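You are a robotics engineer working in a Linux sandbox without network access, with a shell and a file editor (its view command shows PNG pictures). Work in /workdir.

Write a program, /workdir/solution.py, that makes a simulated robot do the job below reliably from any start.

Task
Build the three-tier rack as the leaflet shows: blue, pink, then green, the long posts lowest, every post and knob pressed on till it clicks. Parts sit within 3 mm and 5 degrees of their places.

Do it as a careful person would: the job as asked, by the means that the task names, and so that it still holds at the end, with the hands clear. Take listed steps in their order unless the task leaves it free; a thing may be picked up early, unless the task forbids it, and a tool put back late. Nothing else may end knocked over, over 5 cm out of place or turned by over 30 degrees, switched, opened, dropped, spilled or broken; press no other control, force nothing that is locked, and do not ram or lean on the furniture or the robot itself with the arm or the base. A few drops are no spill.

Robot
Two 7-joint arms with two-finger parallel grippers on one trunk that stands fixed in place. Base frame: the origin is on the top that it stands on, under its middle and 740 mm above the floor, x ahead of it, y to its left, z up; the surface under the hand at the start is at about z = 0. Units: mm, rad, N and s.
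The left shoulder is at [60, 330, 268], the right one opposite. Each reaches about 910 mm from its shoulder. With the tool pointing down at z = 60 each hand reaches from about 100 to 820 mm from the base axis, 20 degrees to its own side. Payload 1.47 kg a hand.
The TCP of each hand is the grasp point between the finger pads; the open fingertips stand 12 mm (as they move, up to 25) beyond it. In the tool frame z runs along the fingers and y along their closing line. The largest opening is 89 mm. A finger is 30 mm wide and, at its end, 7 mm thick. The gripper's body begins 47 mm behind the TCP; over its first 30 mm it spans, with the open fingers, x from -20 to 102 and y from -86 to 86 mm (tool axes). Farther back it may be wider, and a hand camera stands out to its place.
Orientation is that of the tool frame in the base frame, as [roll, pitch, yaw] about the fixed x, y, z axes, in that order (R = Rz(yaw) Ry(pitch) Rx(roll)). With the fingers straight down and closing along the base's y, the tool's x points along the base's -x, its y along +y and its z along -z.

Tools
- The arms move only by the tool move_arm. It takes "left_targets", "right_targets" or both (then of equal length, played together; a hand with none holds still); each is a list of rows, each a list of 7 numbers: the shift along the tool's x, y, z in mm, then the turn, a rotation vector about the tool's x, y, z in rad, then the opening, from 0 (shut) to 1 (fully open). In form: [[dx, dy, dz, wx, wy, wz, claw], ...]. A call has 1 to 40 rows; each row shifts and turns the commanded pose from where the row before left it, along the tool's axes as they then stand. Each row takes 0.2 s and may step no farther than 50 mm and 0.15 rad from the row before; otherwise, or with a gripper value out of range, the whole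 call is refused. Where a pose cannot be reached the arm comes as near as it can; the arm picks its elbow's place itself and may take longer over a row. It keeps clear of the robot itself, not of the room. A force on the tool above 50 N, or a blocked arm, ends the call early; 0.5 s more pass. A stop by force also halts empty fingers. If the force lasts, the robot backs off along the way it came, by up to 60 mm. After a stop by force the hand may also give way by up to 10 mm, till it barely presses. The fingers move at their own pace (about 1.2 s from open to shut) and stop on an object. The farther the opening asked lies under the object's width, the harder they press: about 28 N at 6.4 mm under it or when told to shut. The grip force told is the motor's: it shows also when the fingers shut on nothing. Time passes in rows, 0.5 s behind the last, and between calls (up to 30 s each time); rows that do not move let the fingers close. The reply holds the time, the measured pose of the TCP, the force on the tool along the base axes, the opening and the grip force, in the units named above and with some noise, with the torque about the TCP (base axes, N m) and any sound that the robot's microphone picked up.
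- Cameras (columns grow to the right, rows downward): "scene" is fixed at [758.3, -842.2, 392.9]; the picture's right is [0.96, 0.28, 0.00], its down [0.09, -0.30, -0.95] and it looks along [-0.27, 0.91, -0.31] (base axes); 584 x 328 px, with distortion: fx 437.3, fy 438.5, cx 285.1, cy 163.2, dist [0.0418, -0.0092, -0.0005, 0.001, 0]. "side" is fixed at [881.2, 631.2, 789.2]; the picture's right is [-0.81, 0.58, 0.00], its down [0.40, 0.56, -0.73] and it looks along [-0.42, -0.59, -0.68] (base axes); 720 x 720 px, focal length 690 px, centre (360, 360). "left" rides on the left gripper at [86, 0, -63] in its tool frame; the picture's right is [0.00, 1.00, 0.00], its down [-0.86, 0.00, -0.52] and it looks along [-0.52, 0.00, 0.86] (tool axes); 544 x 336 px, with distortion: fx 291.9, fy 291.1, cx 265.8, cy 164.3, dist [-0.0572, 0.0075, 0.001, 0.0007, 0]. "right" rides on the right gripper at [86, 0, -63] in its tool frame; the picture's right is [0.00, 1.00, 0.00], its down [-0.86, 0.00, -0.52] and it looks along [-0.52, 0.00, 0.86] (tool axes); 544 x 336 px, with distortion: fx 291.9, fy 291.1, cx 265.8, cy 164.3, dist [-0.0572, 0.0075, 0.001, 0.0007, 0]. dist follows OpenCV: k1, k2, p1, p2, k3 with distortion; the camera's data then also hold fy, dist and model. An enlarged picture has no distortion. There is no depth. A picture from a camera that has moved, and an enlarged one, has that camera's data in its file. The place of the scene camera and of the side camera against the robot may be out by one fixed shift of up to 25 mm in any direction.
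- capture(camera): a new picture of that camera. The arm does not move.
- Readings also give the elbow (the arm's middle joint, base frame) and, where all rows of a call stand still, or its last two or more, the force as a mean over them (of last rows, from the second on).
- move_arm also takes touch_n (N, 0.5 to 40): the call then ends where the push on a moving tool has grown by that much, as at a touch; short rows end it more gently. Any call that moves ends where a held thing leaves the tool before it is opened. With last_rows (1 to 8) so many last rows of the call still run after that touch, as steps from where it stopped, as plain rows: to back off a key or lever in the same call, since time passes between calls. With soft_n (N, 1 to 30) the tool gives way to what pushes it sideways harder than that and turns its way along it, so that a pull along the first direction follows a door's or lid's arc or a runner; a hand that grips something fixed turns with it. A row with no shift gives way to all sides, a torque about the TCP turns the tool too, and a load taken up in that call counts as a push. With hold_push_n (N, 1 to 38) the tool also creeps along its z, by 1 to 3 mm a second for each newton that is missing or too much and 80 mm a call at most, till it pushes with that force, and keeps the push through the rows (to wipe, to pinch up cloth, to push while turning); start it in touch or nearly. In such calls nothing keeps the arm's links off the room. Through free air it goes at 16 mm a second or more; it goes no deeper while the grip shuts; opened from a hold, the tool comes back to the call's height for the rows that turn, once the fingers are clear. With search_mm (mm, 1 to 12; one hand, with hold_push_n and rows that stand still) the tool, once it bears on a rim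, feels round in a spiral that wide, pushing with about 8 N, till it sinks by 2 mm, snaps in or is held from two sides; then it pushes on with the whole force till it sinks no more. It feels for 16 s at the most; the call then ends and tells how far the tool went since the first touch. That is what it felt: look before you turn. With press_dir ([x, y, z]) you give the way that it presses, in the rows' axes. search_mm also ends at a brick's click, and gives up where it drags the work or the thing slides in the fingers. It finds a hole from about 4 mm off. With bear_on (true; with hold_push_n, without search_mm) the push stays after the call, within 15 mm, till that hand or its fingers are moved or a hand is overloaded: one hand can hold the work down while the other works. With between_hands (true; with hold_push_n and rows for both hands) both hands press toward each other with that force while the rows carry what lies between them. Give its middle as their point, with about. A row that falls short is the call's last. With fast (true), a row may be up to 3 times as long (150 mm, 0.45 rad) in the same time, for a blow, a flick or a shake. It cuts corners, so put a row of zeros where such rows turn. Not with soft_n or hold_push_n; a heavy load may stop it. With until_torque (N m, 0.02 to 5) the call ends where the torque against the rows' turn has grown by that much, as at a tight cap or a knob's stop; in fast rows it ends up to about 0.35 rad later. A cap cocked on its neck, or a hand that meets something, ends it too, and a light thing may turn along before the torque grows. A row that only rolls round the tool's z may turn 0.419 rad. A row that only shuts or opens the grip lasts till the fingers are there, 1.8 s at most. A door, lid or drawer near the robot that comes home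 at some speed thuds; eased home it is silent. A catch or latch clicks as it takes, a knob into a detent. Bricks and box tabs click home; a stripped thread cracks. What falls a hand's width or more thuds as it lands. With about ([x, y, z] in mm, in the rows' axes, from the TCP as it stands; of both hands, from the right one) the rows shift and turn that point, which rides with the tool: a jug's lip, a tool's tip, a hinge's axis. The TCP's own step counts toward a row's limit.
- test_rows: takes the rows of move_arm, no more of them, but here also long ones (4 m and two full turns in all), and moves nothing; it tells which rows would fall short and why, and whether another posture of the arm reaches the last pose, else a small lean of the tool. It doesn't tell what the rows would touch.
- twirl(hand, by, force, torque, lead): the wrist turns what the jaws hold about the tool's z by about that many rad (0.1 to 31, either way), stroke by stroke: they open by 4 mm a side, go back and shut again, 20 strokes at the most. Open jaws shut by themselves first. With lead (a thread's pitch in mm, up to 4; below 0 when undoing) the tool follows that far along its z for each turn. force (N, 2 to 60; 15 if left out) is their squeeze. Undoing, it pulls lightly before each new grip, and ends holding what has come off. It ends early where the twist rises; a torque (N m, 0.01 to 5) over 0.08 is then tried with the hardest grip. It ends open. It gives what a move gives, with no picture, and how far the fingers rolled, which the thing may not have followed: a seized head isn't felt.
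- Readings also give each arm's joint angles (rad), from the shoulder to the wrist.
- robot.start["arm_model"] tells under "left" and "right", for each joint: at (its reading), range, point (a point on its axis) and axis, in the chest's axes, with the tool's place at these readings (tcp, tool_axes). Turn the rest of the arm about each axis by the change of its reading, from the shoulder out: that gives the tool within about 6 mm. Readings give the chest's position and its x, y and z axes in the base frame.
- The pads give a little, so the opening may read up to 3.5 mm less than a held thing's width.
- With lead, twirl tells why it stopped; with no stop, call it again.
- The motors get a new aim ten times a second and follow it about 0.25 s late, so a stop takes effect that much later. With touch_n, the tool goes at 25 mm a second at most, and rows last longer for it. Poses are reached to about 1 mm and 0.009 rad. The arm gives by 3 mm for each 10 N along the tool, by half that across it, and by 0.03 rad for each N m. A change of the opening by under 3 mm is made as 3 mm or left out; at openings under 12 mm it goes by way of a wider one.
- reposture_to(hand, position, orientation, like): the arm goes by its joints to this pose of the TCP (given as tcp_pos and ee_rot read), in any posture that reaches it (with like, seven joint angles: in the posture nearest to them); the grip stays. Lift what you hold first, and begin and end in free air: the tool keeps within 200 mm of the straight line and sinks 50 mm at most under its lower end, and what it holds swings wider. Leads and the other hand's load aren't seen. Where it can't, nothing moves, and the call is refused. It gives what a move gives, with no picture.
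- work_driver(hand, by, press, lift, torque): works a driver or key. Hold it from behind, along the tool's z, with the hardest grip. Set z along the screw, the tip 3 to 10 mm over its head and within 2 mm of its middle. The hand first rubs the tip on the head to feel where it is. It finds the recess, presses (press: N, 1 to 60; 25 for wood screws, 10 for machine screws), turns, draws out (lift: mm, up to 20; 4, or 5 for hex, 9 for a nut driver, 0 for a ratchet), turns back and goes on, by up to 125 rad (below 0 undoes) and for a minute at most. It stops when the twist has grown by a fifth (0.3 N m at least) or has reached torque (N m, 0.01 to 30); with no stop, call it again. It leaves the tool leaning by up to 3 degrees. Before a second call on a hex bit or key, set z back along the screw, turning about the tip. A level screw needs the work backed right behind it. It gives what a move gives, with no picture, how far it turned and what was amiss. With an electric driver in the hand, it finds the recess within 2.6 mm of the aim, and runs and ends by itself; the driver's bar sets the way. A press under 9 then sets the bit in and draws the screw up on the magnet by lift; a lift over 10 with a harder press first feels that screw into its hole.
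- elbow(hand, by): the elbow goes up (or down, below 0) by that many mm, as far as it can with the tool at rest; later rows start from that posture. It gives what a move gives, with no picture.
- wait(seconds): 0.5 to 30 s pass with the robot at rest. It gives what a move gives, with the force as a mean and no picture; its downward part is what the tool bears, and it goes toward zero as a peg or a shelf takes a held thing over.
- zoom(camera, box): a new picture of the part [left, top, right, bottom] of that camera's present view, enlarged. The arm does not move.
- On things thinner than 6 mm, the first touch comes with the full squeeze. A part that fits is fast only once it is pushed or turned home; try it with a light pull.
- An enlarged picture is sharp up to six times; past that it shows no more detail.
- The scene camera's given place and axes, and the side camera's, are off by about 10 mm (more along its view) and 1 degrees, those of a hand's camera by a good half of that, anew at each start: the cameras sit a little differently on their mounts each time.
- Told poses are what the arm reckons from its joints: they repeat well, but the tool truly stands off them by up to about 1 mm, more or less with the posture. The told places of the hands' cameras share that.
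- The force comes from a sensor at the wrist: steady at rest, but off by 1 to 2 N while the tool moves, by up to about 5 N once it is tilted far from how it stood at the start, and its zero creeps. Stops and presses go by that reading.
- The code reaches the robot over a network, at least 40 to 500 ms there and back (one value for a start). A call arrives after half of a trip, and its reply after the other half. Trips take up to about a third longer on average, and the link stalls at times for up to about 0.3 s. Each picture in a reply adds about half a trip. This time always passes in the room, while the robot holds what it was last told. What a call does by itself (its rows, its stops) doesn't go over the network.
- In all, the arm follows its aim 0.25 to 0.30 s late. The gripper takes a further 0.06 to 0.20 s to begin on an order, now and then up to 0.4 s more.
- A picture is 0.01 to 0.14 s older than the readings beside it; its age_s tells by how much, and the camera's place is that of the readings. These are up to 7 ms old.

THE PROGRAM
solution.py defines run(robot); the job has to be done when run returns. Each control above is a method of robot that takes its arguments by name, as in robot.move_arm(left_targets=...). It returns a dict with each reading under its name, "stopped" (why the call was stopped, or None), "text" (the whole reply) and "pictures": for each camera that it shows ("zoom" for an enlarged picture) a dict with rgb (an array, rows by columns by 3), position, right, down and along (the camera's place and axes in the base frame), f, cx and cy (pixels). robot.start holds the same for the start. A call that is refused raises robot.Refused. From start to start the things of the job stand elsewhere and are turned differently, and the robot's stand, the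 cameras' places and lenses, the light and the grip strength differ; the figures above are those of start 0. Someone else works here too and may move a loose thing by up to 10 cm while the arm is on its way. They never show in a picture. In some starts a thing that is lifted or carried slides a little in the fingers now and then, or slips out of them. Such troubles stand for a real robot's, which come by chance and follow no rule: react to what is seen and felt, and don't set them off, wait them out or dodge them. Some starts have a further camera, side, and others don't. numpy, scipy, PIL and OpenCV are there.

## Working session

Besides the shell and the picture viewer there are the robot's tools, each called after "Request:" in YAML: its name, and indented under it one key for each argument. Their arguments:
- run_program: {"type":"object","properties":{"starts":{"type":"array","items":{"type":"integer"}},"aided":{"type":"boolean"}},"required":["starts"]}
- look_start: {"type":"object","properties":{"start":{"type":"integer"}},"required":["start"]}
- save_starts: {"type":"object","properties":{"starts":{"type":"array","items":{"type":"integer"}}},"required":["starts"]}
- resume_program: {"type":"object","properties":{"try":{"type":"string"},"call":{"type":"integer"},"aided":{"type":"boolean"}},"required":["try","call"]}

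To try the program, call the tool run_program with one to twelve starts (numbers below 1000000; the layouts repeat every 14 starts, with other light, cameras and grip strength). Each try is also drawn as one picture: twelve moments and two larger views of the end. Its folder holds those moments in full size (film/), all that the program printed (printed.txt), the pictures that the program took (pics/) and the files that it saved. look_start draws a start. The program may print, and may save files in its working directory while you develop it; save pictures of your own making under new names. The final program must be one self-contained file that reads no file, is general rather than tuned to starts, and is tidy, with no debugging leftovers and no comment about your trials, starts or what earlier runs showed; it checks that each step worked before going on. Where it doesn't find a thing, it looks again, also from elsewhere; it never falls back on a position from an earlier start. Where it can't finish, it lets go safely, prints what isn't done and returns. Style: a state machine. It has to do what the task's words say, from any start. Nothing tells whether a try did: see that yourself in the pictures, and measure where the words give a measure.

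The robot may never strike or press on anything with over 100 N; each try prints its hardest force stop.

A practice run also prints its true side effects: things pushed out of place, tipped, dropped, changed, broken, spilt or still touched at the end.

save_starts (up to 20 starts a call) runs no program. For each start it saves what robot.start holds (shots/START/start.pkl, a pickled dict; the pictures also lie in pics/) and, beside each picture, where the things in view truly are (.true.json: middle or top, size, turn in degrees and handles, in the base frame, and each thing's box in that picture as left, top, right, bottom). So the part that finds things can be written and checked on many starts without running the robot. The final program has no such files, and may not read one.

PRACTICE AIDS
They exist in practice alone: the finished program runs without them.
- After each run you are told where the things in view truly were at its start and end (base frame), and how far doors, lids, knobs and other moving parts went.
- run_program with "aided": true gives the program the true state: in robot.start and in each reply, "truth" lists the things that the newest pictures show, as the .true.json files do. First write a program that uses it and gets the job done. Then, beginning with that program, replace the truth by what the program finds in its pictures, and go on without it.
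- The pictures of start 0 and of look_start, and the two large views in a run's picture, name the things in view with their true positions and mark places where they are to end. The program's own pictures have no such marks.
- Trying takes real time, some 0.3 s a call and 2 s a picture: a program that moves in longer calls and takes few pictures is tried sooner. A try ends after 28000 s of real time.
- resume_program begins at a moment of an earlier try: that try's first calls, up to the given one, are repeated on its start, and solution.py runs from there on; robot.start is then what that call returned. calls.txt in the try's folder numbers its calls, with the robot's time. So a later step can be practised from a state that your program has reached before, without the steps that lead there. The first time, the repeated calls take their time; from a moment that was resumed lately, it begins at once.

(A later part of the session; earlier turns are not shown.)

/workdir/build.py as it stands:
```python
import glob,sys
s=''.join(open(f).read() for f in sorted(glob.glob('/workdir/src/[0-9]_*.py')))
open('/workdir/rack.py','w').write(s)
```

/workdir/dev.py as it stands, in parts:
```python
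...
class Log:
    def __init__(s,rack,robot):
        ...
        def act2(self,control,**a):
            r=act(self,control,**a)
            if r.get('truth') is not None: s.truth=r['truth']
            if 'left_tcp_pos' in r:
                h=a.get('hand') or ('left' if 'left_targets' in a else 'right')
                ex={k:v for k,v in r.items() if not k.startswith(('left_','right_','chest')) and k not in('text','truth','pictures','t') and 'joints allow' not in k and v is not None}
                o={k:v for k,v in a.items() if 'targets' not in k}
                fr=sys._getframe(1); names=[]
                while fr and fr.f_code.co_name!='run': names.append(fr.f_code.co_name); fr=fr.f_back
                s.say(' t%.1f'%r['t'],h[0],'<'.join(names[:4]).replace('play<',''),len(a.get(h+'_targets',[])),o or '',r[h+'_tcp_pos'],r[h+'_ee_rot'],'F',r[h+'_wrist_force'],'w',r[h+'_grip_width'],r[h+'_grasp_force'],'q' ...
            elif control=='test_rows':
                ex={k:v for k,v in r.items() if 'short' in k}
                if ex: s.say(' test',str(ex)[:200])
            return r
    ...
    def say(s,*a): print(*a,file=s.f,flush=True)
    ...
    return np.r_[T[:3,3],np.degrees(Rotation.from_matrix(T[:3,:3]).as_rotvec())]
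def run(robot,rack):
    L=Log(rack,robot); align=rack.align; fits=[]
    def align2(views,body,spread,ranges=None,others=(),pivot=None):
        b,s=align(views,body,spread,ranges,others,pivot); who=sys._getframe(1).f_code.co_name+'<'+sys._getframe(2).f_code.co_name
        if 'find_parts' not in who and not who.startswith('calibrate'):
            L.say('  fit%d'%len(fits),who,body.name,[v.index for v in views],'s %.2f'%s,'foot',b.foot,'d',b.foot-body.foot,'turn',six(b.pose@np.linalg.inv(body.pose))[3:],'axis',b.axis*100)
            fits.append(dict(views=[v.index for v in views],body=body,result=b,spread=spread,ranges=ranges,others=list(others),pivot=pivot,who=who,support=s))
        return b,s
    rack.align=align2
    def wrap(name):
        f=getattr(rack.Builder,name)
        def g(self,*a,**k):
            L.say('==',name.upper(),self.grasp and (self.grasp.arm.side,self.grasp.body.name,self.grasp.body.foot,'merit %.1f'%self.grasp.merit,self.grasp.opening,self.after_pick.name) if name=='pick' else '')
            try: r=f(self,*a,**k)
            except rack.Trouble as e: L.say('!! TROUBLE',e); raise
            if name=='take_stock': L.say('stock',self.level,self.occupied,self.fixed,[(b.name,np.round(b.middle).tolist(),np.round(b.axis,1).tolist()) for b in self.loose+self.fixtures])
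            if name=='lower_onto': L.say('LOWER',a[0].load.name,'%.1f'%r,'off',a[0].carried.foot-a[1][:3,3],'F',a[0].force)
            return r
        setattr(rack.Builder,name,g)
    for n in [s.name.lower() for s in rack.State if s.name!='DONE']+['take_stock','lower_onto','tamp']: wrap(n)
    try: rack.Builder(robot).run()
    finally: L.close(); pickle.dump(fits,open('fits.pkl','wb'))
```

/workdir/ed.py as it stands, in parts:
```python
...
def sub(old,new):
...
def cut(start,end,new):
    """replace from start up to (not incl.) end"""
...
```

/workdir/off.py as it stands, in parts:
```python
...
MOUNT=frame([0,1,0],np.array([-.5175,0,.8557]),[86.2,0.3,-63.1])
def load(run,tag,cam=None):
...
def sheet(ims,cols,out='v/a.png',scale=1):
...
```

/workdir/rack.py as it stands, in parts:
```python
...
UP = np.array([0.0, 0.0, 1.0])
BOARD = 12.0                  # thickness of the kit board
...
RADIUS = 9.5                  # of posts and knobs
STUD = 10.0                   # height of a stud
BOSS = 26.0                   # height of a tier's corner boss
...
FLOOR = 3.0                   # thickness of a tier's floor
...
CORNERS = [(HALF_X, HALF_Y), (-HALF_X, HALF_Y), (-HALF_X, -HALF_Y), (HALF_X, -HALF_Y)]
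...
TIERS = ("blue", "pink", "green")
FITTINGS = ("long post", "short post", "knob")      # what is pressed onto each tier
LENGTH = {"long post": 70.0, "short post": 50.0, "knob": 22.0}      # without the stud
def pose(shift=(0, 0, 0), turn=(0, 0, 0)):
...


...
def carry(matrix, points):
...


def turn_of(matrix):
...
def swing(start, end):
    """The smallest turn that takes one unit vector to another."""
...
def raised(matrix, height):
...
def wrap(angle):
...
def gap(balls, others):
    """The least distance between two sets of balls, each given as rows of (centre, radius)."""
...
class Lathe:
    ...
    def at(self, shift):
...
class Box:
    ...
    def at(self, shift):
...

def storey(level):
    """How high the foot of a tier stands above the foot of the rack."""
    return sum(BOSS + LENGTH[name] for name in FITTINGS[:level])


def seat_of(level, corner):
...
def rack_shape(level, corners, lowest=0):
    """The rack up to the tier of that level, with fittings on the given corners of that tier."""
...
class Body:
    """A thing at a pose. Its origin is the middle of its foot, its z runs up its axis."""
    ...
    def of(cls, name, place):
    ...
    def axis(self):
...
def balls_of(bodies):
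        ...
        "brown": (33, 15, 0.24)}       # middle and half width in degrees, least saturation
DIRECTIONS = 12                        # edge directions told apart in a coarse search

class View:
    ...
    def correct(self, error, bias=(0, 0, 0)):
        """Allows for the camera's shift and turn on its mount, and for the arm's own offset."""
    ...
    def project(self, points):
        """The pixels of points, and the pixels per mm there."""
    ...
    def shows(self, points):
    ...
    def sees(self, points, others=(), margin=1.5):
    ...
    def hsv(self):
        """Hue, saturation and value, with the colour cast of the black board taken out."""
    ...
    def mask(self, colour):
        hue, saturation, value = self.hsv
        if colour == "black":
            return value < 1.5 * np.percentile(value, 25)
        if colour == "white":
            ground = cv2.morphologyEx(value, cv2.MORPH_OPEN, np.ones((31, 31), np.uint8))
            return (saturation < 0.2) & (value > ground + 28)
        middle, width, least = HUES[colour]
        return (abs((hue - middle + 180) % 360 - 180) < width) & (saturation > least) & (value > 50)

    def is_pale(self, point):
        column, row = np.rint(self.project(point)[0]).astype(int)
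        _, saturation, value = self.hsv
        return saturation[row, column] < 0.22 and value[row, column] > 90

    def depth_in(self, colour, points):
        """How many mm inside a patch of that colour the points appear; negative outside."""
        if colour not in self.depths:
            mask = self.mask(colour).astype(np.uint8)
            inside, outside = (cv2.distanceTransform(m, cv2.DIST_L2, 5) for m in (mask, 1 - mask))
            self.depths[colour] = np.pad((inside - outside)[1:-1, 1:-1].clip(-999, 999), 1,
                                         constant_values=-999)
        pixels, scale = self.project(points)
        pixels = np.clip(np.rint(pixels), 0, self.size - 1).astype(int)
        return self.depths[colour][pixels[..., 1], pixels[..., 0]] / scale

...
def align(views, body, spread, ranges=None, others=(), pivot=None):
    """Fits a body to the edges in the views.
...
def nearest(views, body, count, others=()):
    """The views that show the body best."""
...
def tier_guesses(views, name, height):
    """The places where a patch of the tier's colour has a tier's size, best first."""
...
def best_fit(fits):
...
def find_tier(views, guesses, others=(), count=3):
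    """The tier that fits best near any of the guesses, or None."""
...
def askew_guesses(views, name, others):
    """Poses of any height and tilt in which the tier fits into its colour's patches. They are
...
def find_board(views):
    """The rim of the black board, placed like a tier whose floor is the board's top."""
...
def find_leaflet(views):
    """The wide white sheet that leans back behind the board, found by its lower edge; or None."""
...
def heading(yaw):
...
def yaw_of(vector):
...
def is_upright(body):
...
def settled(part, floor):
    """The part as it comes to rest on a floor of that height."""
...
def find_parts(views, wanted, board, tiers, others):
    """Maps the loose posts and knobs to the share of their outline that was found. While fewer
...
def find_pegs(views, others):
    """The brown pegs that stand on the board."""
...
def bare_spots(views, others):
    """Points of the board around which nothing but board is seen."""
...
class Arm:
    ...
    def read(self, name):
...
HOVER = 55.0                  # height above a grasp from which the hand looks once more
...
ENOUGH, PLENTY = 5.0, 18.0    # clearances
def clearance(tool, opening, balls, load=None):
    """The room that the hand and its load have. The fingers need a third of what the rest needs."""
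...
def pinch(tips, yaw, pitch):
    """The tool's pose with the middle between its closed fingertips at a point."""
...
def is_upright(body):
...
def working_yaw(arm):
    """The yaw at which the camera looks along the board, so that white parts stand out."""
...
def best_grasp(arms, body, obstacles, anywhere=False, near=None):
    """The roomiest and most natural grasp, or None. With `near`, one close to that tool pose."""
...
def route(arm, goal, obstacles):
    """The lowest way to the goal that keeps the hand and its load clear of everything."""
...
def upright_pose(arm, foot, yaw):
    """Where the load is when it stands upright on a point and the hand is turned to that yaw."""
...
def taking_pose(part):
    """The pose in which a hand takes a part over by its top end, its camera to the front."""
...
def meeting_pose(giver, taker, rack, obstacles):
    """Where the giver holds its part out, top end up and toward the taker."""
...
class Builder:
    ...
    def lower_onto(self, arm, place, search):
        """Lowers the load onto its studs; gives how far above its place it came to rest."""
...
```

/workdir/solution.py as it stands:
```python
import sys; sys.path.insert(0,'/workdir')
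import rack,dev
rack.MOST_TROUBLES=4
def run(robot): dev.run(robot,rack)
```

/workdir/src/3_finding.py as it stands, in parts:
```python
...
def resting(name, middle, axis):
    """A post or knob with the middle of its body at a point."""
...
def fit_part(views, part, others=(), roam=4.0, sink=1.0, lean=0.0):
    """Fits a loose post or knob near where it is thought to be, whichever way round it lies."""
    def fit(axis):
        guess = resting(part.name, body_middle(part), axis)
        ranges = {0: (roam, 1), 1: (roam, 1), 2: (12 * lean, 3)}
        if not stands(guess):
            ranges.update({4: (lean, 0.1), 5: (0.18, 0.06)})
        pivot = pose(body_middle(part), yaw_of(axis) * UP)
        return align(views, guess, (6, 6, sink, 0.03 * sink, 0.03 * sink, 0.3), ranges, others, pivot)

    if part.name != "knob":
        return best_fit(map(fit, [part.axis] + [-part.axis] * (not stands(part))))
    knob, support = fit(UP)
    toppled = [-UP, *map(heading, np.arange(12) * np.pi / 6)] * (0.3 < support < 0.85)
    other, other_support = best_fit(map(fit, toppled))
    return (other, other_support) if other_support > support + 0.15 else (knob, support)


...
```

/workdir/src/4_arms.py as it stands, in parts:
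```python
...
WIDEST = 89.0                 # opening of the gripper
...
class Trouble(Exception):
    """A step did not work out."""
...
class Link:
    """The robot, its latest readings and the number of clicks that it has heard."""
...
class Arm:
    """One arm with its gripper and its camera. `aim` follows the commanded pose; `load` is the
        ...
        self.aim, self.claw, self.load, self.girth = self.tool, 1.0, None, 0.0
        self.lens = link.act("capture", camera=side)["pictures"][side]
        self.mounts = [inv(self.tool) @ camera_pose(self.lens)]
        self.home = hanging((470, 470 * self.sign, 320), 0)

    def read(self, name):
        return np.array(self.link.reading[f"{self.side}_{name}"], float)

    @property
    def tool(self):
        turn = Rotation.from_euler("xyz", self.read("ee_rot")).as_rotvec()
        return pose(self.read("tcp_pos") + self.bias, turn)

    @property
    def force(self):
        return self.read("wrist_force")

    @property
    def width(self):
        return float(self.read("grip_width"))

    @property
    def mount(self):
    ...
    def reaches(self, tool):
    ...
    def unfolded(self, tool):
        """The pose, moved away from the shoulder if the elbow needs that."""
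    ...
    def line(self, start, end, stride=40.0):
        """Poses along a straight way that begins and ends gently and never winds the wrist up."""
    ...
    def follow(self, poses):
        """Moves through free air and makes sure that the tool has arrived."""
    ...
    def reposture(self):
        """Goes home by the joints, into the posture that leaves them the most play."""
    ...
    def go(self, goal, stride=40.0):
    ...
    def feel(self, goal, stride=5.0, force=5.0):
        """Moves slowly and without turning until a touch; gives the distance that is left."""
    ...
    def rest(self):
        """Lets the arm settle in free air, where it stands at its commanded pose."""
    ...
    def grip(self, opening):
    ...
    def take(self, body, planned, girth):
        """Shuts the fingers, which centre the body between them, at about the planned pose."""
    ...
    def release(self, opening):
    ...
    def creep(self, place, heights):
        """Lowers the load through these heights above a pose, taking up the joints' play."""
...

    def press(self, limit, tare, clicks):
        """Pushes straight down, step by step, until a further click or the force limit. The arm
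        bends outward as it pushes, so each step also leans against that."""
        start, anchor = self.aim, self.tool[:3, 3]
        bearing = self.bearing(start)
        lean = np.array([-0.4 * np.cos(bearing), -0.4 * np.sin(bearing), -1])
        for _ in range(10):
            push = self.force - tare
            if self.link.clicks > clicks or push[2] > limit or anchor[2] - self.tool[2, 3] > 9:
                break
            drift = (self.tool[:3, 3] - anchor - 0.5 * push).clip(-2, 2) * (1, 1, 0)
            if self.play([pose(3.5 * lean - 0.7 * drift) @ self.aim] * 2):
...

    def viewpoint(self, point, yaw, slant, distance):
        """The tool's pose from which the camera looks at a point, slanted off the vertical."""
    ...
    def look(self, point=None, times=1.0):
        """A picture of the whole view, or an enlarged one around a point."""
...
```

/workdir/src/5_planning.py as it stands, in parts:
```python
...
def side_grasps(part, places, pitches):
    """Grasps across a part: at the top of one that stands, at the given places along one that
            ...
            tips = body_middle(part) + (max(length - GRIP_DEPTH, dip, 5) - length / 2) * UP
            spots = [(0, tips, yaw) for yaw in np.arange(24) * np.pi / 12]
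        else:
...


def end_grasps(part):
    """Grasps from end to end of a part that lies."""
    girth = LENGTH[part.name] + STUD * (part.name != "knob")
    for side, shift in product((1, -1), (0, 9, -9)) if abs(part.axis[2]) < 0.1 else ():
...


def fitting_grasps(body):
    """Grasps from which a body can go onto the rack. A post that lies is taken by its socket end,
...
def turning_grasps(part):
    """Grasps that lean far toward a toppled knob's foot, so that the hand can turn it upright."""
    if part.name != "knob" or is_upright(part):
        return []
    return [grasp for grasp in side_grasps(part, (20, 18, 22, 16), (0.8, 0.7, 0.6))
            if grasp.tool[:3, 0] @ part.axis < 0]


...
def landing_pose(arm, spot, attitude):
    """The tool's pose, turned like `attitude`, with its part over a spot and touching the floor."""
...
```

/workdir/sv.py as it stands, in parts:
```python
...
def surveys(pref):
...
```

```bash
cd /workdir && cat > e6.py <<'EOF'
from ed import *
sub('side_grasps(part, (20, 18, 22, 16), (0.8, 0.7, 0.6))','side_grasps(part, (3, 1, 5, -1), (0.8, 0.7, 0.6))')
sub('''Grasps that lean far toward a toppled knob's foot, so that the hand can turn it upright.''','''Grasps that point toward a toppled knob's foot, so that the hand can turn it upright.''')
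sub('''            spots = [(0, tips, yaw) for yaw in np.arange(24) * np.pi / 12]''','''            spots = [(0, tips + 10 * (pitch > 0.55) * heading(yaw), yaw)
                     for yaw in np.arange(24) * np.pi / 12]''')
cut('    def is_pale(self','    def depth_in','''    def is_pale(self, point, colour):
        """Whether the point appears bright and not of that colour."""
        column, row = np.rint(self.project(point)[0]).astype(int)
        return self.hsv[2][row, column] > 70 and self.depth_in(colour, point) < 0

''')
EOF
python3 e6.py
cat > src/6_machine.py <<'EOF'

# --------------------------------------------------------------------------- state machine

PATIENCE = 24                 # plans and recoveries in a row that add nothing to the rack


class State(Enum):
    CALIBRATE = auto()
    SURVEY = auto()
    PLAN = auto()
    PICK = auto()
    SET_ASIDE = auto()
    TURN_OVER = auto()
    HAND_OVER = auto()
    FIT_PART = auto()
    PRESS_HOME = auto()
    FIT_TIER = auto()
    CHECK_TIER = auto()
    INSPECT = auto()
    RECOVER = auto()
    GIVE_UP = auto()
    DONE = auto()


class Builder:
    """Holds what is known of the table. Each state is a method that gives the next state."""

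    def __init__(self, robot):
        self.link = Link(robot)
        self.arms = [Arm(self.link, "left"), Arm(self.link, "right")]
        self.base = None              # pose of the blue tier, once the cameras are calibrated
        self.level = 0                # of the topmost tier of the rack
        self.occupied = set()         # corners of that tier that bear a post or knob
        self.fixed = set()            # those of them that are pressed home
        self.board, self.leaflet, self.pegs = None, None, []
        self.loose, self.spots = [], []
        self.unchecked = []           # loose parts that the rack may yet put out of reach
        self.grasp, self.purpose = None, None       # the purpose lists the grasps that serve it
        self.failed = []              # tool poses at which picking did not work out
        self.rounds, self.last_trouble = 0, "no step has worked out"

    def run(self):
        state, furthest = State.CALIBRATE, (0, 0)
        while state is not State.DONE:
            if (self.level, len(self.fixed)) > furthest:
                furthest, self.rounds = (self.level, len(self.fixed)), 0
            if state in (State.PLAN, State.RECOVER):
                self.rounds += 1
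                state = state if self.rounds <= PATIENCE else State.GIVE_UP
            try:
                state = getattr(self, state.name.lower())()
            except Trouble as trouble:
                print(f"{state.name}: {trouble}")
                state, self.last_trouble = State.RECOVER, str(trouble)

    # What is where

    @property
    def rack(self):
        return Body("rack", self.base, rack_shape(self.level, frozenset(self.occupied)))

    @property
    def rack_top(self):
        return Body("rack", self.base, rack_shape(self.level, frozenset(self.occupied), self.level))

    @property
    def fixtures(self):
        return [body for body in (self.board, self.leaflet, *self.pegs) if body]

    def tier_in_place(self, level):
        return Body.of(TIERS[level], raised(self.base, storey(level)))

    def seat(self, corner):
        return carry(self.base, seat_of(self.level, corner))

    def obstacles(self, *but):
        if self.base is None:
            return self.fixtures
        return [self.rack, *self.fixtures, *(body for body in self.loose if body not in but)]

    def partner(self, arm):
        return self.arms[1 - self.arms.index(arm)]

    def track_rack(self, views, others=(), roam=8.0):
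        """Measures where the rack, which stands loose, now is."""
        ranges = {0: (roam, 1), 1: (roam, 1), 5: (roam / 130, 0.012)} if roam else None
        spread = (10, 10, 0.15, 0.001, 0.001, 0.1 if roam else 0.001 * len(views))
        top, support = align(views, self.rack_top, spread, ranges, others)
        if support < 0.45:
            raise Trouble("the rack is not where it was")
        self.stand_rack(top.pose @ pose(storey(self.level) * UP))

    def stand_rack(self, top):
        """Takes the pose of the rack from that of its topmost tier."""
        length = top[:3, 0]
        if self.base is not None and length @ self.base[:3, 0] < 0:
            length = -length
        self.base = pose((*top[:2, 3], BOARD), yaw_of(length) * UP)

    def bears_part(self, views, corner):
        """Whether a post or knob hides the stud on that corner of the topmost tier."""
        stud = self.seat(corner) + 0.6 * STUD * UP
        others = [Body.of(FITTINGS[self.level], pose(self.seat(other)))
                  for other in range(4) if other != corner]
        votes = [view.is_pale(stud, TIERS[self.level])
                 for view in views if view.sees(stud[None], others)[0]]
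        return sum(votes) > 0.7 * len(votes)

    def take_stock(self, views):
        """Finds the rack and everything that is not yet on it."""
        self.board = self.board or find_board(views)
        self.leaflet = find_leaflet(views) or self.leaflet
        known = [self.leaflet] if self.leaflet else []
        top = self.tier_in_place(self.level)
        top = find_tier(views, [top, *tier_guesses(views, top.name, top.foot[2])], known)
        if top is None:
            raise Trouble("the rack is not to be seen")
        self.stand_rack(top.pose)
        self.occupied = {c for c in range(4) if c in self.fixed or self.bears_part(views, c)}
        known.append(self.rack)
        tiers = [find_tier(views, tier_guesses(views, name, BOARD), known)
                 or find_tier(views, askew_guesses(views, name, known), known)
                 for name in TIERS[self.level + 1:]]
        self.loose = [tier for tier in tiers if tier]
        wanted = {name: 4 for name in FITTINGS[self.level:]}
        wanted[FITTINGS[self.level]] -= len(self.occupied)
        parts = find_parts(views, wanted, self.board, [top, *self.loose], known + self.loose)

        def doubt(part):
            failures = sum(norm(tool[:2, 3] - part.middle[:2]) < 40 for tool in self.failed)
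            return 0.1 * failures - parts[part]

        for name, count in wanted.items():
            self.loose += sorted((part for part in parts if part.name == name), key=doubt)[:count]
        self.pegs = find_pegs(views, known + self.loose)
        self.spots = bare_spots(views, known + self.loose)
        self.unchecked = [body for body in self.loose if body.name in FITTINGS]

    def later_merit(self, part):
        """How well a part can be grasped when its turn comes, with the rack built up to there."""
        level = FITTINGS.index(part.name)
        rack = Body("rack", self.base, rack_shape(level, frozenset(range(4))))
        left = [body for body in self.loose
                if body.name in TIERS[level + 1:] + FITTINGS[level:] and body is not part]
        grasp = best_grasp(self.arms, fitting_grasps(part) + turning_grasps(part),
                           [rack, *self.fixtures, *left])
        return grasp.merit if grasp else -np.inf

    # Moving about

    def travel(self, arm, goal, alone=True):
        """Goes to a pose over whatever is in the way. If `alone`, the other arm parks first."""
        other = self.partner(arm)
        if alone:
            self.park(other)
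        if arm.is_contorted and norm(goal[:3, 3] - arm.aim[:3, 3]) > 100:
            self.park(arm)
        arm.follow(route(arm, goal, [*self.obstacles(), other.gripper]))

    def park(self, arm):
        if not arm.is_home:
            arm.follow(route(arm, arm.home, [*self.obstacles(), self.partner(arm).gripper]))
        if arm.is_contorted:
            arm.reposture()

    def look_around(self, table=True):
        """Each hand's pictures of the table and of the rack, from other places in each round."""
        views = {arm: [] for arm in self.arms}
        dx, dy = 25 * np.sin(2.4 * self.rounds), 35 * np.sin(1.3 * self.rounds)
        for arm in self.arms:
            self.park(arm)
        for arm in self.arms:
            arm.claw, goals = 1.0, []
            if table:
                goals += [arm.viewpoint((445 + dx, arm.sign * (y + dy), BOARD), 0, slant, 410)
                          for y, slant in zip(range(450, 0, -100), (0.2, 0.54, 0.2, 0.54, 0.12))]
            if self.base is not None:
                middle = self.tier_in_place(self.level).middle
                goals += [arm.viewpoint(middle + (x, 0, 0), arm.sign * (yaw + dy / 200), slant, 300)
                          for x, yaw, slant in ((0, 0.5, 0.4), (-60, 1.6, 0.54))]
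            for goal in goals:
                self.travel(arm, arm.unfolded(goal))
                views[arm].append(arm.look())
            self.park(arm)
        return views

    def look_on(self, watcher, alone):
        """Takes a hand to where its camera sees the tops of all posts from the side."""
        middle = self.tier_in_place(self.level + 1).middle
        watcher.claw = 1.0
        outlook = watcher.viewpoint(middle, watcher.sign * np.pi / 2, 0.78, 380)
        self.travel(watcher, watcher.unfolded(outlook), alone)

    def put_down(self, arm, tool):
        self.travel(arm, raised(tool, 25))
        arm.feel(raised(tool, -2), 3.0, 3.0)
        arm.release(min(arm.width + 10, WIDEST))
        arm.go(raised(tool, 45), 15.0)

    def set_down(self, arm, attitude):
        """Puts the part on a bare spot, if possible on one where it is easily grasped later."""
        balls, rack = balls_of(self.obstacles()), self.rack.balls
        spots = sorted((spot for spot in self.spots if gap(np.r_[spot, 0][None], rack) > 75),
                       key=lambda spot: norm(spot - arm.aim[:3, 3]))
        for least, spot, turn in product((10, -np.inf), spots, (0, 0.8, -0.8, 1.6, -1.6)):
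            tool = landing_pose(arm, spot, pose(turn=turn * UP) @ attitude)
            part = settled(arm.load.at(tool @ arm.load.pose), BOARD)
            if (arm.reaches(tool) and clearance(tool, arm.girth + 11, balls, arm.load) > 12
                    and self.later_merit(part) >= least):
                self.put_down(arm, tool)
                self.loose.append(part)
                return
        raise Trouble(f"there is no bare spot for the {arm.load.name}")

    def free_hands(self):
        """Puts down whatever is held and takes both hands away."""
        for arm in self.arms:
            arm.rest()
            arm.load = arm.load if arm.holds else None
        for arm in sorted(self.arms, key=lambda arm: arm.load is not None):
            if arm.load:
                arm.go(raised(arm.aim, 20), 10.0)
                if arm.load.name in TIERS:
                    self.put_down(arm, self.grasp.tool)
                else:
                    self.set_down(arm, self.grasp.tool if arm is self.grasp.arm else arm.home)
            elif norm(arm.aim - arm.home) > 5:
                if arm.claw == 0 and arm.width > 1.2:
                    arm.grip(min(arm.width + 8, WIDEST))
                arm.play(arm.line(arm.aim, arm.unfolded(arm.aim @ pose(-40 * UP)), 15.0))
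                arm.rest()
            try:
                self.park(arm)
            except Trouble:
                arm.play(arm.line(arm.aim, raised(arm.aim, max(0, 330 - arm.aim[2, 3]))), touch_n=8)
                arm.reposture()

    # States

    def calibrate(self):
        """Each hand looks at the blue tier from several sides, to learn its camera's error."""
        views = self.look_around()
        everything = sum(views.values(), [])
        self.leaflet = find_leaflet(everything)
        blue = find_tier(everything, tier_guesses(everything, "blue", BOARD), self.fixtures, 1)
        if blue is None:
            raise Trouble("the blue tier is not to be seen")
        blue = blue.at(pose((*blue.foot[:2], BOARD), turn_of(blue.pose) * UP))
        found = {}
        for arm in self.arms:
            close = []
            for yaw, slant in ((-0.2, 0.05), (-1.7, 0.54), (-0.7, 0.75), (0.3, 0.54), (1.4, 0.54)):
                goal = arm.viewpoint(blue.middle, yaw * arm.sign, slant, 215 + 50 * slant)
                self.travel(arm, arm.unfolded(goal))
                close.append(arm.look())
            self.park(arm)
            error, found[arm], support = calibrate(close + nearest(views[arm], blue, 3), blue)
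            if support < 0.6:
                raise Trouble(f"the {arm.side} camera's views of the blue tier do not agree")
            arm.camera_error = error
        foot = np.r_[np.mean([tier.foot[:2] for tier in found.values()], axis=0), BOARD]
        if any(norm(foot - tier.foot) > 5 for tier in found.values()):
            raise Trouble("the two cameras do not agree")
        for arm, tier in found.items():
            arm.bias = foot - tier.foot
            arm.aim = arm.home = pose(arm.bias) @ arm.aim
            self.stand_rack(pose(arm.bias) @ tier.pose)
            for view in views[arm]:
                view.correct(arm.camera_error, arm.bias)
        self.take_stock(everything)
        return State.PLAN

    def survey(self):
        self.take_stock(sum(self.look_around().values(), []))
        return State.PLAN

    def plan(self):
        """Chooses the next step of the leaflet, and what has to be moved to make it possible."""
        if self.occupied - self.fixed:
            return State.PRESS_HOME
        if len(self.fixed) == 4 and self.level == 2:
            return State.INSPECT
        name = FITTINGS[self.level] if len(self.fixed) < 4 else TIERS[self.level + 1]
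        due = [body for body in self.loose if body.name == name]
        if not due:
            raise Trouble(f"no {name} is to be seen")
        if name in TIERS and norm(due[0].foot - self.tier_in_place(self.level + 1).foot) < 5:
            return State.CHECK_TIER
        self.unchecked = [part for part in self.unchecked
                          if part in self.loose and self.later_merit(part) < 0]
        neighbours = [body for body in self.loose if gap(body.balls, balls_of(due)) < 30]
        for bodies, self.purpose in ((self.unchecked, moving_grasps), (due, fitting_grasps),
                                     (due, turning_grasps), (neighbours, moving_grasps)):
            grasps = [best_grasp(self.arms, self.purpose(body), self.obstacles(body), self.failed)
                      for body in bodies]
            if any(grasps):
                self.grasp = max(filter(None, grasps), key=lambda grasp: grasp.merit)
                return State.PICK
        raise Trouble(f"no {name} is within reach")

    def examine(self, grasp):
        """Looks at a loose thing once more from just above the grasp."""
        arm, body, others = grasp.arm, grasp.body, self.obstacles(grasp.body)
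        if body.name in TIERS:
            arm.claw = 1.0
            self.travel(arm, arm.unfolded(raised(grasp.tool, 2 * HOVER)))
            body, support = align([arm.look()], body, (10, 10, 0.5, 0.005, 0.005, 0.1),
                                  {0: (6, 1), 1: (6, 1), 5: (0.04, 0.02)}, others)
        else:
            arm.claw = max(grasp.opening, 34) / WIDEST
            self.travel(arm, arm.unfolded(raised(grasp.tool, HOVER)))
            body, support = fit_part([arm.look(body.middle, 1.3)], body, others, 7)
        if support < 0.55:
            raise Trouble(f"the {body.name} is not where it was")
        self.loose[self.loose.index(grasp.body)] = body
        return body

    def pick(self):
        """Grasps the chosen thing and lifts it."""
        grasp, arm = self.grasp, self.grasp.arm
        failed, self.failed = self.failed, [*self.failed, grasp.tool]
        for _ in range(3):
            body, planned = self.examine(grasp), grasp.tool
            grasp = best_grasp([arm], self.purpose(body), self.obstacles(body), failed, planned)
            if grasp is None:
                return State.PLAN
            if norm(turn_of(inv(planned) @ grasp.tool)) < 0.3:
                break
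        self.grasp, arm.claw = grasp, grasp.opening / WIDEST
        self.travel(arm, raised(grasp.tool, 36))
        if arm.feel(grasp.tool) > 4:
            raise Trouble(f"the fingers met something on the way down to the {body.name}")
        arm.take(body, grasp.tool, grasp.girth)
        self.loose.remove(body)
        arm.go(raised(grasp.tool, 36), 15.0)
        self.failed = failed
        if self.purpose is not fitting_grasps:
            return State.SET_ASIDE if self.purpose is moving_grasps else State.TURN_OVER
        if body.name in TIERS:
            return State.FIT_TIER
        return State.FIT_PART if is_upright(body) else State.HAND_OVER

    def set_aside(self):
        self.set_down(self.grasp.arm, self.grasp.tool)
        return State.PLAN

    def turn_over(self):
        """Tips a toppled knob back onto its foot."""
        self.set_down(self.grasp.arm, pinch((0, 0, 0), yaw_of(self.grasp.tool[:3, 0]), -0.5))
        return State.PLAN

    def hand_over(self):
        """The other hand takes a post that was lying by its top end."""
        giver = self.grasp.arm
        taker = self.partner(giver)
        self.travel(giver, meeting_pose(giver, taker, self.rack, self.obstacles()))
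        taker.claw = 40 / WIDEST
        self.travel(taker, taking_pose(giver.carried) @ pose(-HOVER * UP), alone=False)
        part = see_part(giver, [taker.look(giver.carried.middle, 1.5)], afar=True)
        goal = taking_pose(part)
        taker.go(goal @ pose(-36 * UP))
        if taker.feel(goal) > 4:
            taker.go(goal @ pose(-HOVER * UP))
            raise Trouble("the hands met on passing the post")
        taker.take(part, goal, 2 * RADIUS)
        giver.release(36)
        giver.go(giver.aim @ pose(-70 * UP), 20.0)
        self.park(giver)
        return State.FIT_PART

    def aim_part(self, arm, corner):
        """Brings the part over a stud and measures both; gives the part's pose when it is home."""
        balls = balls_of(self.obstacles())

        def home(yaw):
            return upright_pose(arm, self.seat(corner), yaw)

        def suits(yaw):
            tool = home(yaw) @ inv(arm.load.pose)
            return arm.reaches(raised(tool, 40)) and clearance(tool, 32, balls) > ENOUGH

        for _ in range(4):
            yaw = next(filter(suits, working_yaw(arm) * np.array([1, -1, 0.5, 1.5, 0, 2])), 0.0)
            self.travel(arm, raised(home(yaw), STUD + 24) @ inv(arm.load.pose))
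            views = [arm.look()]
            part = see_part(arm, views)
            self.track_rack(views, [part])
            miss = norm(part.foot - self.seat(corner) - (STUD + 24) * UP)
            if miss < 6 and part.axis[2] > 0.99:
                break
            arm.load = part.at(inv(arm.tool) @ part.pose)
        views.append(arm.look(self.seat(corner) + 22 * UP, 2.8))
        part, _ = align(views, part, play_in_hand(part), pivot=arm.pads)
        self.track_rack(views[1:], [part], roam=0)
        arm.load = part.at(inv(views[1].tool) @ part.pose)
        return home(yaw)

    def fit_part(self):
        """Sets a post or knob on a free stud and presses it on until it clicks."""
        arm = next(arm for arm in self.arms if arm.load)
        name, clicks = arm.load.name, self.link.clicks
        corner = max(set(range(4)) - self.occupied, key=lambda c: self.seat(c) @ (-1, arm.sign, 0))
        for search in (False, False, True, True):
            place = self.aim_part(arm, corner)
            tare = arm.force
            height = arm.lower_onto(place, search)
            if height < 5:
                arm.press(32, tare, clicks)
            if self.link.clicks > clicks or (height < 3.5 and not search):
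                break
            if height >= 5:
                arm.load = arm.load.at(inv(arm.tool) @ raised(arm.carried.pose, STUD - 1 - height))
            arm.go(raised(arm.aim, 20), 10.0)
        else:
            raise Trouble(f"the {name} does not go onto its stud")
        arm.release(34)
        self.occupied.add(corner)
        if self.link.clicks > clicks:
            self.fixed.add(corner)
        arm.go(raised(arm.aim, HOVER), 20.0)
        if corner not in self.fixed and not self.bears_part([arm.look()], corner):
            raise Trouble(f"the {name} does not stand on its stud")
        return State.PLAN

    def tamp(self, point, limit):
        """Presses on the rack with shut fingers; gives how far above the point they end."""
        arm = self.arms[int(point[1] < 0)]
        tool = pinch(point, working_yaw(arm), girth=0)
        arm.claw = 0.0
        self.travel(arm, raised(tool, 25))
        tare, clicks = arm.force, self.link.clicks
        if 0 < arm.feel(raised(tool, -6), 3.0, 3.5) < 14:
            arm.press(limit, tare, clicks)
        height = arm.tool[2, 3] - tool[2, 3]
        arm.go(raised(tool, 40), 15.0)
        return height

    def press_home(self):
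        """Presses from above on a part that stands on its stud but has not been heard to click.
        One that only perches on the stud is picked up anew."""
        corner = min(self.occupied - self.fixed)
        name, clicks = FITTINGS[self.level], self.link.clicks
        height = self.tamp(self.seat(corner) + full_length(name) * UP, 36)
        if self.link.clicks > clicks or abs(height) < 3:
            self.fixed.add(corner)
        elif height > 0:
            self.occupied.remove(corner)
            self.loose.append(Body.of(name, pose(self.seat(corner) + height * UP)))
        else:
            raise Trouble(f"there is no {name} on its stud")
        return State.PLAN

    def watch_corners(self, watcher, height):
        return [watcher.look(carry(self.base, (x, y, height)), 4.0) for x, y in CORNERS]

    def fit_tier(self):
        """Sets a tier on the four posts while the other hand's camera measures them and it."""
        arm = self.grasp.arm
        watcher, name, height = self.partner(arm), arm.load.name, storey(self.level + 1)
        self.look_on(watcher, alone=False)
        self.track_rack([watcher.look(carry(self.base, height * UP), 1.5)])
        self.track_rack(self.watch_corners(watcher, height - 15), roam=0)
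        place = max((raised(self.base, height) @ pose(turn=turn * UP) for turn in (0, np.pi)),
                    key=lambda place: arm.sign * (place @ inv(arm.load.pose))[1, 0])
        for search in (False, False, True, True):
            self.travel(arm, raised(place, STUD + 25) @ inv(arm.load.pose), alone=False)
            see_tier(arm, [watcher.look(arm.carried.middle, 1.8)], coarse=True)
            arm.creep(place, (STUD + 13,))
            see_tier(arm, self.watch_corners(watcher, height + 40), coarse=False)
            tare = arm.force
            if arm.lower_onto(place, search) < 5:
                break
            arm.go(raised(arm.aim, 20), 10.0)
        else:
            raise Trouble(f"the {name} tier does not go onto the posts")
        arm.press(6, tare, self.link.clicks)
        arm.release(20)
        self.loose.append(Body.of(name, place))
        arm.go(raised(arm.aim, HOVER), 20.0)
        return State.CHECK_TIER

    def check_tier(self):
        """Looks whether the next tier sits on the posts, and presses down corners that are high."""
        watcher, due = self.partner(self.grasp.arm), self.tier_in_place(self.level + 1)
        self.look_on(watcher, alone=True)
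        tier, support = align([watcher.look(due.middle, 1.8)], due, (5, 5, 5, 0.1, 0.1, 0.1),
                              {0: (5, 1), 1: (5, 1), 2: (6, 2)})
        if support < 0.5:
            raise Trouble(f"the {due.name} tier does not sit on the posts")
        studs = [(x, y, BOSS + STUD) for x, y in CORNERS]
        for seen, point in zip(carry(tier.pose, studs), carry(due.pose, studs)):
            if seen[2] > point[2] + 2 and self.tamp(point, 15) > 3:
                raise Trouble(f"the {due.name} tier does not go down on the posts")
        self.loose = [body for body in self.loose if body.name != due.name]
        self.level, self.occupied, self.fixed = self.level + 1, set(), set()
        self.stand_rack(tier.pose)
        return State.PLAN

    def inspect(self):
        """With the hands clear, looks whether the whole rack stands with all four knobs on it."""
        views = sum(self.look_around(table=False).values(), [])
        self.track_rack(views)
        self.fixed = {corner for corner in self.fixed if self.bears_part(views, corner)}
        if len(self.fixed) < 4:
            raise Trouble("a knob is missing from the rack")
        print("The rack is built.")
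        return State.DONE

    def recover(self):
        self.free_hands()
        return State.CALIBRATE if self.base is None else State.SURVEY

    def give_up(self):
        try:
            self.free_hands()
        except Trouble as trouble:
            print(f"The hands could not be cleared: {trouble}")
        steps = [f"{4 - len(self.fixed)} x {FITTINGS[self.level]}"] * (len(self.fixed) < 4)
        for level in range(self.level + 1, 3):
            steps += [f"{TIERS[level]} tier", f"4 x {FITTINGS[level]}"]
        print(f"Stopped: {self.last_trouble}. Not done: {', '.join(steps) or 'the last check'}.")
        return State.DONE


def run(robot):
    Builder(robot).run()
EOF
cat >> src/4_arms.py <<'EOF'

def play_in_hand(part, afar=False):
    """How far a view may shift and turn a part between the pads. The hand's own camera tells
    little about how deep a knob sits."""
    depth = 0.3 if part.name == "knob" else 2.0
    return [3, 3, 6, 0.01, 0.1, 0.01] if afar else [3, 1, depth, 0.01, depth / 20, 0.01]


def see_part(arm, views, afar=False):
    """Measures how a post or knob sits in the hand, from that hand's camera or from afar. It is
    taken to have slid or swung only where that fits the views clearly better."""
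    def fit(ranges, spread):
        return align(views, arm.carried, spread, ranges, [arm.gripper] * afar, arm.pads)

    play = play_in_hand(arm.load, afar)
    part, support = fit({0: (3, 1), 1: (play[1], 1), 2: (play[1], 1)}, play)
    slides = [{0: (9, 1)}, {2: (10, 1)}, {4: (0.3, 0.02)}]
    if afar:
        slides = [{0: (12, 1), 1: (3, 1), 2: (12, 1), 4: (0.5, 0.05)}] * (support < 0.8)
    slid, slid_support = best_fit(fit(ranges, [ranges.get(i, [play[i]])[0] for i in range(6)])
                                  for ranges in slides)
    if slid_support > support + 0.1:
        part, support = slid, slid_support
    if support < (0.5 if afar else 0.35):
        raise Trouble(f"the {part.name} is not to be seen in the {arm.side} hand")
    return part


def see_tier(arm, views, coarse):
    """Measures how a tier hangs in the hand."""
    spread = (8, 3, 8, 0.05, 0.15, 0.03)
    searches = [{0: (4, 1), 1: (4, 1), 2: (4, 1), 3: (0.04, 0.02)},
                {0: (15, 1.5), 1: (1.5, 1.5), 2: (9, 1.5), 3: (0.09, 0.03), 4: (0.3, 0.02)}]
    for ranges in searches if coarse else [None]:
        tier, support = align(views, arm.carried, spread, ranges, [arm.gripper], arm.pads)
        if support > 0.55:
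            arm.load = tier.at(inv(arm.tool) @ tier.pose)
            return
    raise Trouble(f"the {tier.name} tier is not to be seen in the {arm.side} hand")

EOF
cat > e7.py <<'EOF'
from ed import *
sub('''    @property
    def carried(self):''','''    @property
    def pads(self):
        """The pose in the middle of the pads, about which a load can swing."""
        return self.tool @ pose(15 * UP)

    @property
    def carried(self):''')
sub('''    def press(self, limit''','''    def lower_onto(self, place, search):
        """Lowers the load onto its studs; gives how far above its place it came to rest."""
        self.creep(place, (STUD + 11, STUD + 7, STUD + 4, STUD + 2))
        self.feel(raised(self.aim, -STUD - 7), 2.0, 3.5)
        if search and self.carried.foot[2] - place[2, 3] > 5:
            self.play([self.aim] * 3, hold_push_n=10, search_mm=4,
                      press_dir=(-self.aim[2, :3]).tolist())
            self.aim = self.tool
        return self.carried.foot[2] - place[2, 3]

    def press(self, limit''')
sub('''def storey(level):''','''def full_length(name):
    return LENGTH[name] + STUD * (name != "knob")


def storey(level):''')
sub('''    girth = LENGTH[part.name] + STUD * (part.name != "knob")''','''    girth = full_length(part.name)''')
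EOF
python3 e7.py; python3 build.py; python3 chk.py | grep -v "unused local"; grep -n -B3 -A3 "^# -----" rack.py | head -60
```

```text
unused globals set()
unknown attrs {'Refused', 'x', 'default_rng', 'fun', 'choice', 'normal', 'start'}
unused attrs set()
long lines [722, 1188, 1260] of 1862
16-from scipy.spatial.distance import cdist
17-from scipy.spatial.transform import Rotation
18-
19:# ---------------------------------------------------------------------------------- shapes
20-
21-UP = np.array([0.0, 0.0, 1.0])
22-BOARD = 12.0                  # thickness of the kit board
--
318-    return np.vstack([np.empty((0, 4))] + [body.balls for body in bodies])
319-
320-
321:# ---------------------------------------------------------------------------------- vision
322-
323-HUES = {"blue": (203, 30, 0.22), "pink": (342, 24, 0.22), "green": (130, 45, 0.15),
324-        "brown": (33, 15, 0.24)}       # middle and half width in degrees, least saturation
--
805-    return spots[shortfall(views, "black", spots, 36.0, others) < 3]
806-
807-
808:# ------------------------------------------------------------------------------------ arms
809-
810-WIDEST = 89.0                 # opening of the gripper
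811-CAMERA_SLANT = 0.544          # between the camera's and the tool's axis
--
1129-    raise Trouble(f"the {tier.name} tier is not to be seen in the {arm.side} hand")
1130-
1131-
1132:# -------------------------------------------------------------------------------- planning
1133-
1134-PAD = 16.0                    # half the width of a finger pad
1135-GRIP_DEPTH = 22.0             # how much of an upright post's body the pads cover
--
1335-    raise Trouble("there is no room to pass the part from hand to hand")
1336-
1337-
1338:# --------------------------------------------------------------------------- state machine
1339-
1340-PATIENCE = 24                 # plans and recoveries in a row that add nothing to the rack
1341-
```

```bash
cd /workdir && python3 - <<'EOF'
s=open('dev.py').read()
s=s.replace("self.after_pick.name","self.purpose.__name__,'pitch %.2f'%np.arcsin(self.grasp.tool[2,0])")
s=s.replace("""            if name=='lower_onto': L.say('LOWER',a[0].load.name,'%.1f'%r,'off',a[0].carried.foot-a[1][:3,3],'F',a[0].force)
""","""            if name=='tamp': L.say('TAMPED %.1f'%r)
""")
s=s.replace("+['take_stock','lower_onto','tamp']: wrap(n)","""+['take_stock','tamp']: wrap(n)
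    lower=rack.Arm.lower_onto
    def lower2(self,place,search):
        r=lower(self,place,search); L.say('LOWER',self.load.name,'%.1f'%r,search,'off',self.carried.foot-place[:3,3],'F',self.force); return r
    rack.Arm.lower_onto=lower2
    if hook: hook(L)""")
s=s.replace("def run(robot,rack):","def run(robot,rack,hook=None):")
s=s.replace("""who=sys._getframe(1).f_code.co_name+'<'+sys._getframe(2).f_code.co_name
        if 'find_parts' not in who and not who.startswith('calibrate'):""","""fr=sys._getframe(1); names=[]
        while fr and fr.f_code.co_name!='run': names.append(fr.f_code.co_name); fr=fr.f_back
        names=[n for n in names if n not in('<genexpr>','best_fit','fit','g')]; who='<'.join(names[:2])
        if 'find_parts' not in names and not who.startswith('calibrate'):""")
s=s.replace("for b in self.loose+self.fixtures]","for b in self.loose+self.fixtures if b.name!='board']")
open('dev.py','w').write(s)
EOF
cat > devsol.py <<'EOF'
import sys; sys.path.insert(0,'/workdir')
import rack,dev
rack.PATIENCE=12
def run(robot): dev.run(robot,rack)
EOF
cp devsol.py solution.py
cat > t3.py <<'EOF'
"""bears_part votes against truth"""
from sv import *
import collections
tot=collections.Counter()
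for run,W,T,level,occ,fix in surveys('011'):
    top=find_tier(W,tier_guesses(W,TIERS[level],BOARD+storey(level)))
    B=Builder.__new__(Builder); B.base=None; B.level=level; B.stand_rack(top.pose)
    z={0:78,1:164,2:221}[level]
    for c in range(4):
        tr=any(FITTINGS[level] in t['name'] for t in T if abs(t['centre'][2]-z)<3 and norm(B.seat(c)[:2]-t['centre'][:2])<8)
        stud=B.seat(c)+6*UP; oth=[Body.of(FITTINGS[level],pose(B.seat(o))) for o in range(4) if o!=c]
        votes=[int(v.is_pale(stud,TIERS[level])) for v in W if v.sees(stud[None],oth)[0]]
        for k in votes: tot[level,tr,k]+=1
        if B.bears_part(W,c)!=tr or len(votes)<2: print(run[-2:],W[0].index,level,c,tr,votes,B.seat(c))
print(sorted(tot.items()))
EOF
(python3 t3.py > v/o1.txt 2>&1 & python3 t2.py 011 > v/o2.txt 2>&1; wait); cat v/o1.txt; grep -E "ghost|MISS|ATT|Error|no top" v/o2.txt; cut -d' ' -f4-7 v/o2.txt | cut -d't' -f1 | sort | uniq -c
```

```text
60 115 2 0 False [0] [352.75  88.63 210.  ]
60 115 2 1 False [] [351.45 -95.37 210.  ]
62 103 2 0 False [0] [350.69  41.15 210.  ]
62 103 2 1 True [1] [ 354.   -142.82  210.  ]
64 98 2 1 False [0] [ 351.76 -148.5   210.  ]
66 119 2 0 True [1] [354.13  86.81 210.  ]
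66 119 2 1 True [1] [354.2  -97.19 210.  ]
66 133 2 0 True [1] [353.91  86.49 210.  ]
66 133 2 1 True [] [354.52 -97.51 210.  ]
66 133 2 3 False [1, 1, 1, 1, 1] [467.91  86.87 210.  ]
68 101 2 0 True [1] [355.4  138.01 210.  ]
68 101 2 1 True [1] [353.87 -45.98 210.  ]
68 113 2 0 True [1] [355.49 137.92 210.  ]
68 132 2 0 True [1] [354.77 138.94 210.  ]
[((0, False, 0), 395), ((0, True, 1), 193), ((1, False, 0), 118), ((1, False, 1), 8), ((1, True, 1), 145), ((2, False, 0), 76), ((2, False, 1), 5), ((2, True, 1), 82)]
59 106 1 [458. -52.] t 2 3 min 0.93 err 2.4 ('ghost', 'short post', [281.0, 184.0, 21.0], '0.0 0.67')
60 115 2 [458.   0.] t 1 1 min 0.97 err 0.6 ('ghost', 'knob', [276.0, 67.0, 10.0], '0.0 0.61')
62 119 2 [458. -52.] t 1 11 min 1.00 err 0.0 ('MISSED', 'rack knob', [430.0, 27.0, 197.0], 90)
66 133 2 [458.   0.] t 1 20 min 1.00 err 0.0 ('MISSED', 'rack knob', [473.0, 90.0, 226.0], 34)
     13 [458.   0.]
     14 [458.  48.] 
      1 [458. -48.] 
     17 [458. -52.] 
      2 [462.   0.]
      2 [462. -52.] 
```

```bash
cd /workdir && cat > t1.py <<'EOF'
from sv import *
S=list(surveys('011_start62'))
run,W,T,level,occ,fix=[s for s in S if s[1][0].index==119][0]
p=np.array([430,27,197.])
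ims=[]
for v in W:
    if v.shows(p):
        for im in (v.rgb,np.dstack([v.mask('white'),v.mask('green'),v.mask('white')]).astype(np.uint8)*255):
            ims.append(cv2.getRectSubPix(cv2.resize(im,None,fx=2,fy=2,interpolation=cv2.INTER_CUBIC),(250,250),tuple(map(float,v.project(p)[0]*2))))
sheet(ims,4)
EOF
python3 t1.py
```

```text
(no output)
```

View /workdir/v/a.png

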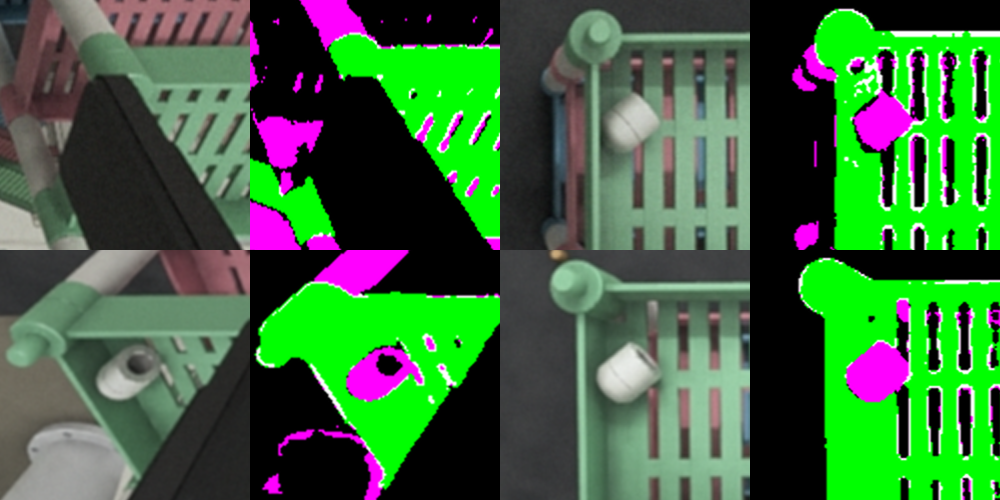

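```bash
cd /workdir && cat > e8.py <<'EOF'
from ed import *
sub('''            return (saturation < 0.2) & (value > ground + 28)
''','''            gaps = ((saturation > 0.2) | (value < ground + 28)).astype(np.uint8)
            _, patches = cv2.connectedComponents(gaps, connectivity=4)
            return (patches == 0) | (np.bincount(patches.ravel()) < SOCKET_PIXELS)[patches]
''')
sub('''DIRECTIONS = 12 ''','''SOCKET_PIXELS = 400                    # smaller gaps in a white patch count as part of it
DIRECTIONS = 12 ''')
sub('* (0.3 < support < 0.85)','* (support < 0.85)')
EOF
python3 e8.py; python3 build.py
cat > t4.py <<'EOF'
"""Monte Carlo: parts dropped into the top tier"""
from off import *
import sys
def fake(side):
    a=Arm.__new__(Arm); a.side=side; a.sign=1 if side=='left' else -1; a.shoulder=np.array([60,330.*a.sign,268]); a.mounts=[MOUNT]; return a
arms=[fake('left'),fake('right')]
def cases(level,n,seed=0):
    rng=np.random.default_rng(seed); name=FITTINGS[level]; base=pose((410,-5,12),np.pi/2*UP); k=0
    while k<n:
        occ=frozenset(rng.permutation(4)[:rng.integers(4)].tolist()); rack=Body('rack',base,rack_shape(level,occ))
        m=carry(base,(rng.uniform(-92,92),rng.uniform(-57,57),storey(level)+FLOOR+RADIUS)); yaw=rng.uniform(0,6.28)
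        walls=rack.balls[rack.balls[:,2]>m[2]-5]
        p=resting(name,m,heading(yaw))
        if gap(p.balls,walls)<0.5: continue
        roll=rng.exponential(40)
        while roll>0 and gap(p.balls,walls)>1: m=m+heading(yaw+1.57); roll-=1; p=resting(name,m,heading(yaw))
        k+=1; yield rack,p
if __name__=='__main__':
  for level in range(3):
    r=Counter(); t0=time.time()
    for rack,p in cases(level,60):
        for f in (fitting_grasps,turning_grasps,moving_grasps):
            g=best_grasp(arms,f(p),[rack])
            if g: r[f.__name__+('_end' if g.girth>20 else '')]+=1; break
        else: r['none']+=1
    print(level,r,'%.0f s'%(time.time()-t0))
EOF
(python3 t4.py > v/o1.txt 2>&1 & python3 t2.py 011 > v/o2.txt 2>&1; wait); cat v/o1.txt; grep -E "ghost|MISS|ATT|Error|no top" v/o2.txt; grep -oE " t [0-9]+ [0-9]+" v/o2.txt | cut -d' ' -f4 | tr '\n' ' '
```

```text
0 Counter({'moving_grasps': 31, 'fitting_grasps': 26, 'none': 2, 'moving_grasps_end': 1}) 14 s
1 Counter({'fitting_grasps': 33, 'moving_grasps': 19, 'none': 7, 'moving_grasps_end': 1}) 18 s
2 Counter({'turning_grasps': 29, 'none': 17, 'moving_grasps': 12, 'moving_grasps_end': 2}) 16 s
59 106 1 [458. -52.] t 1 4 min 0.93 err 2.4 ('ghost', 'short post', [281.0, 184.0, 20.0], '-0.0 0.67')
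60 115 2 [458.   0.] t 1 2 min 0.97 err 0.6 ('ghost', 'knob', [276.0, 67.0, 10.0], '0.0 0.61')
66 133 2 [458.   0.] t 1 36 min 1.00 err 0.0 ('MISSED', 'rack knob', [473.0, 90.0, 226.0], 34)
2 2 2 2 4 5 4 4 1 1 1 1 1 4 3 1 2 2 2 1 1 1 2 2 1 1 1 2 2 1 3 6 5 3 5 1 1 1 1 36 2 2 1 1 1 2 1 1 1 
```

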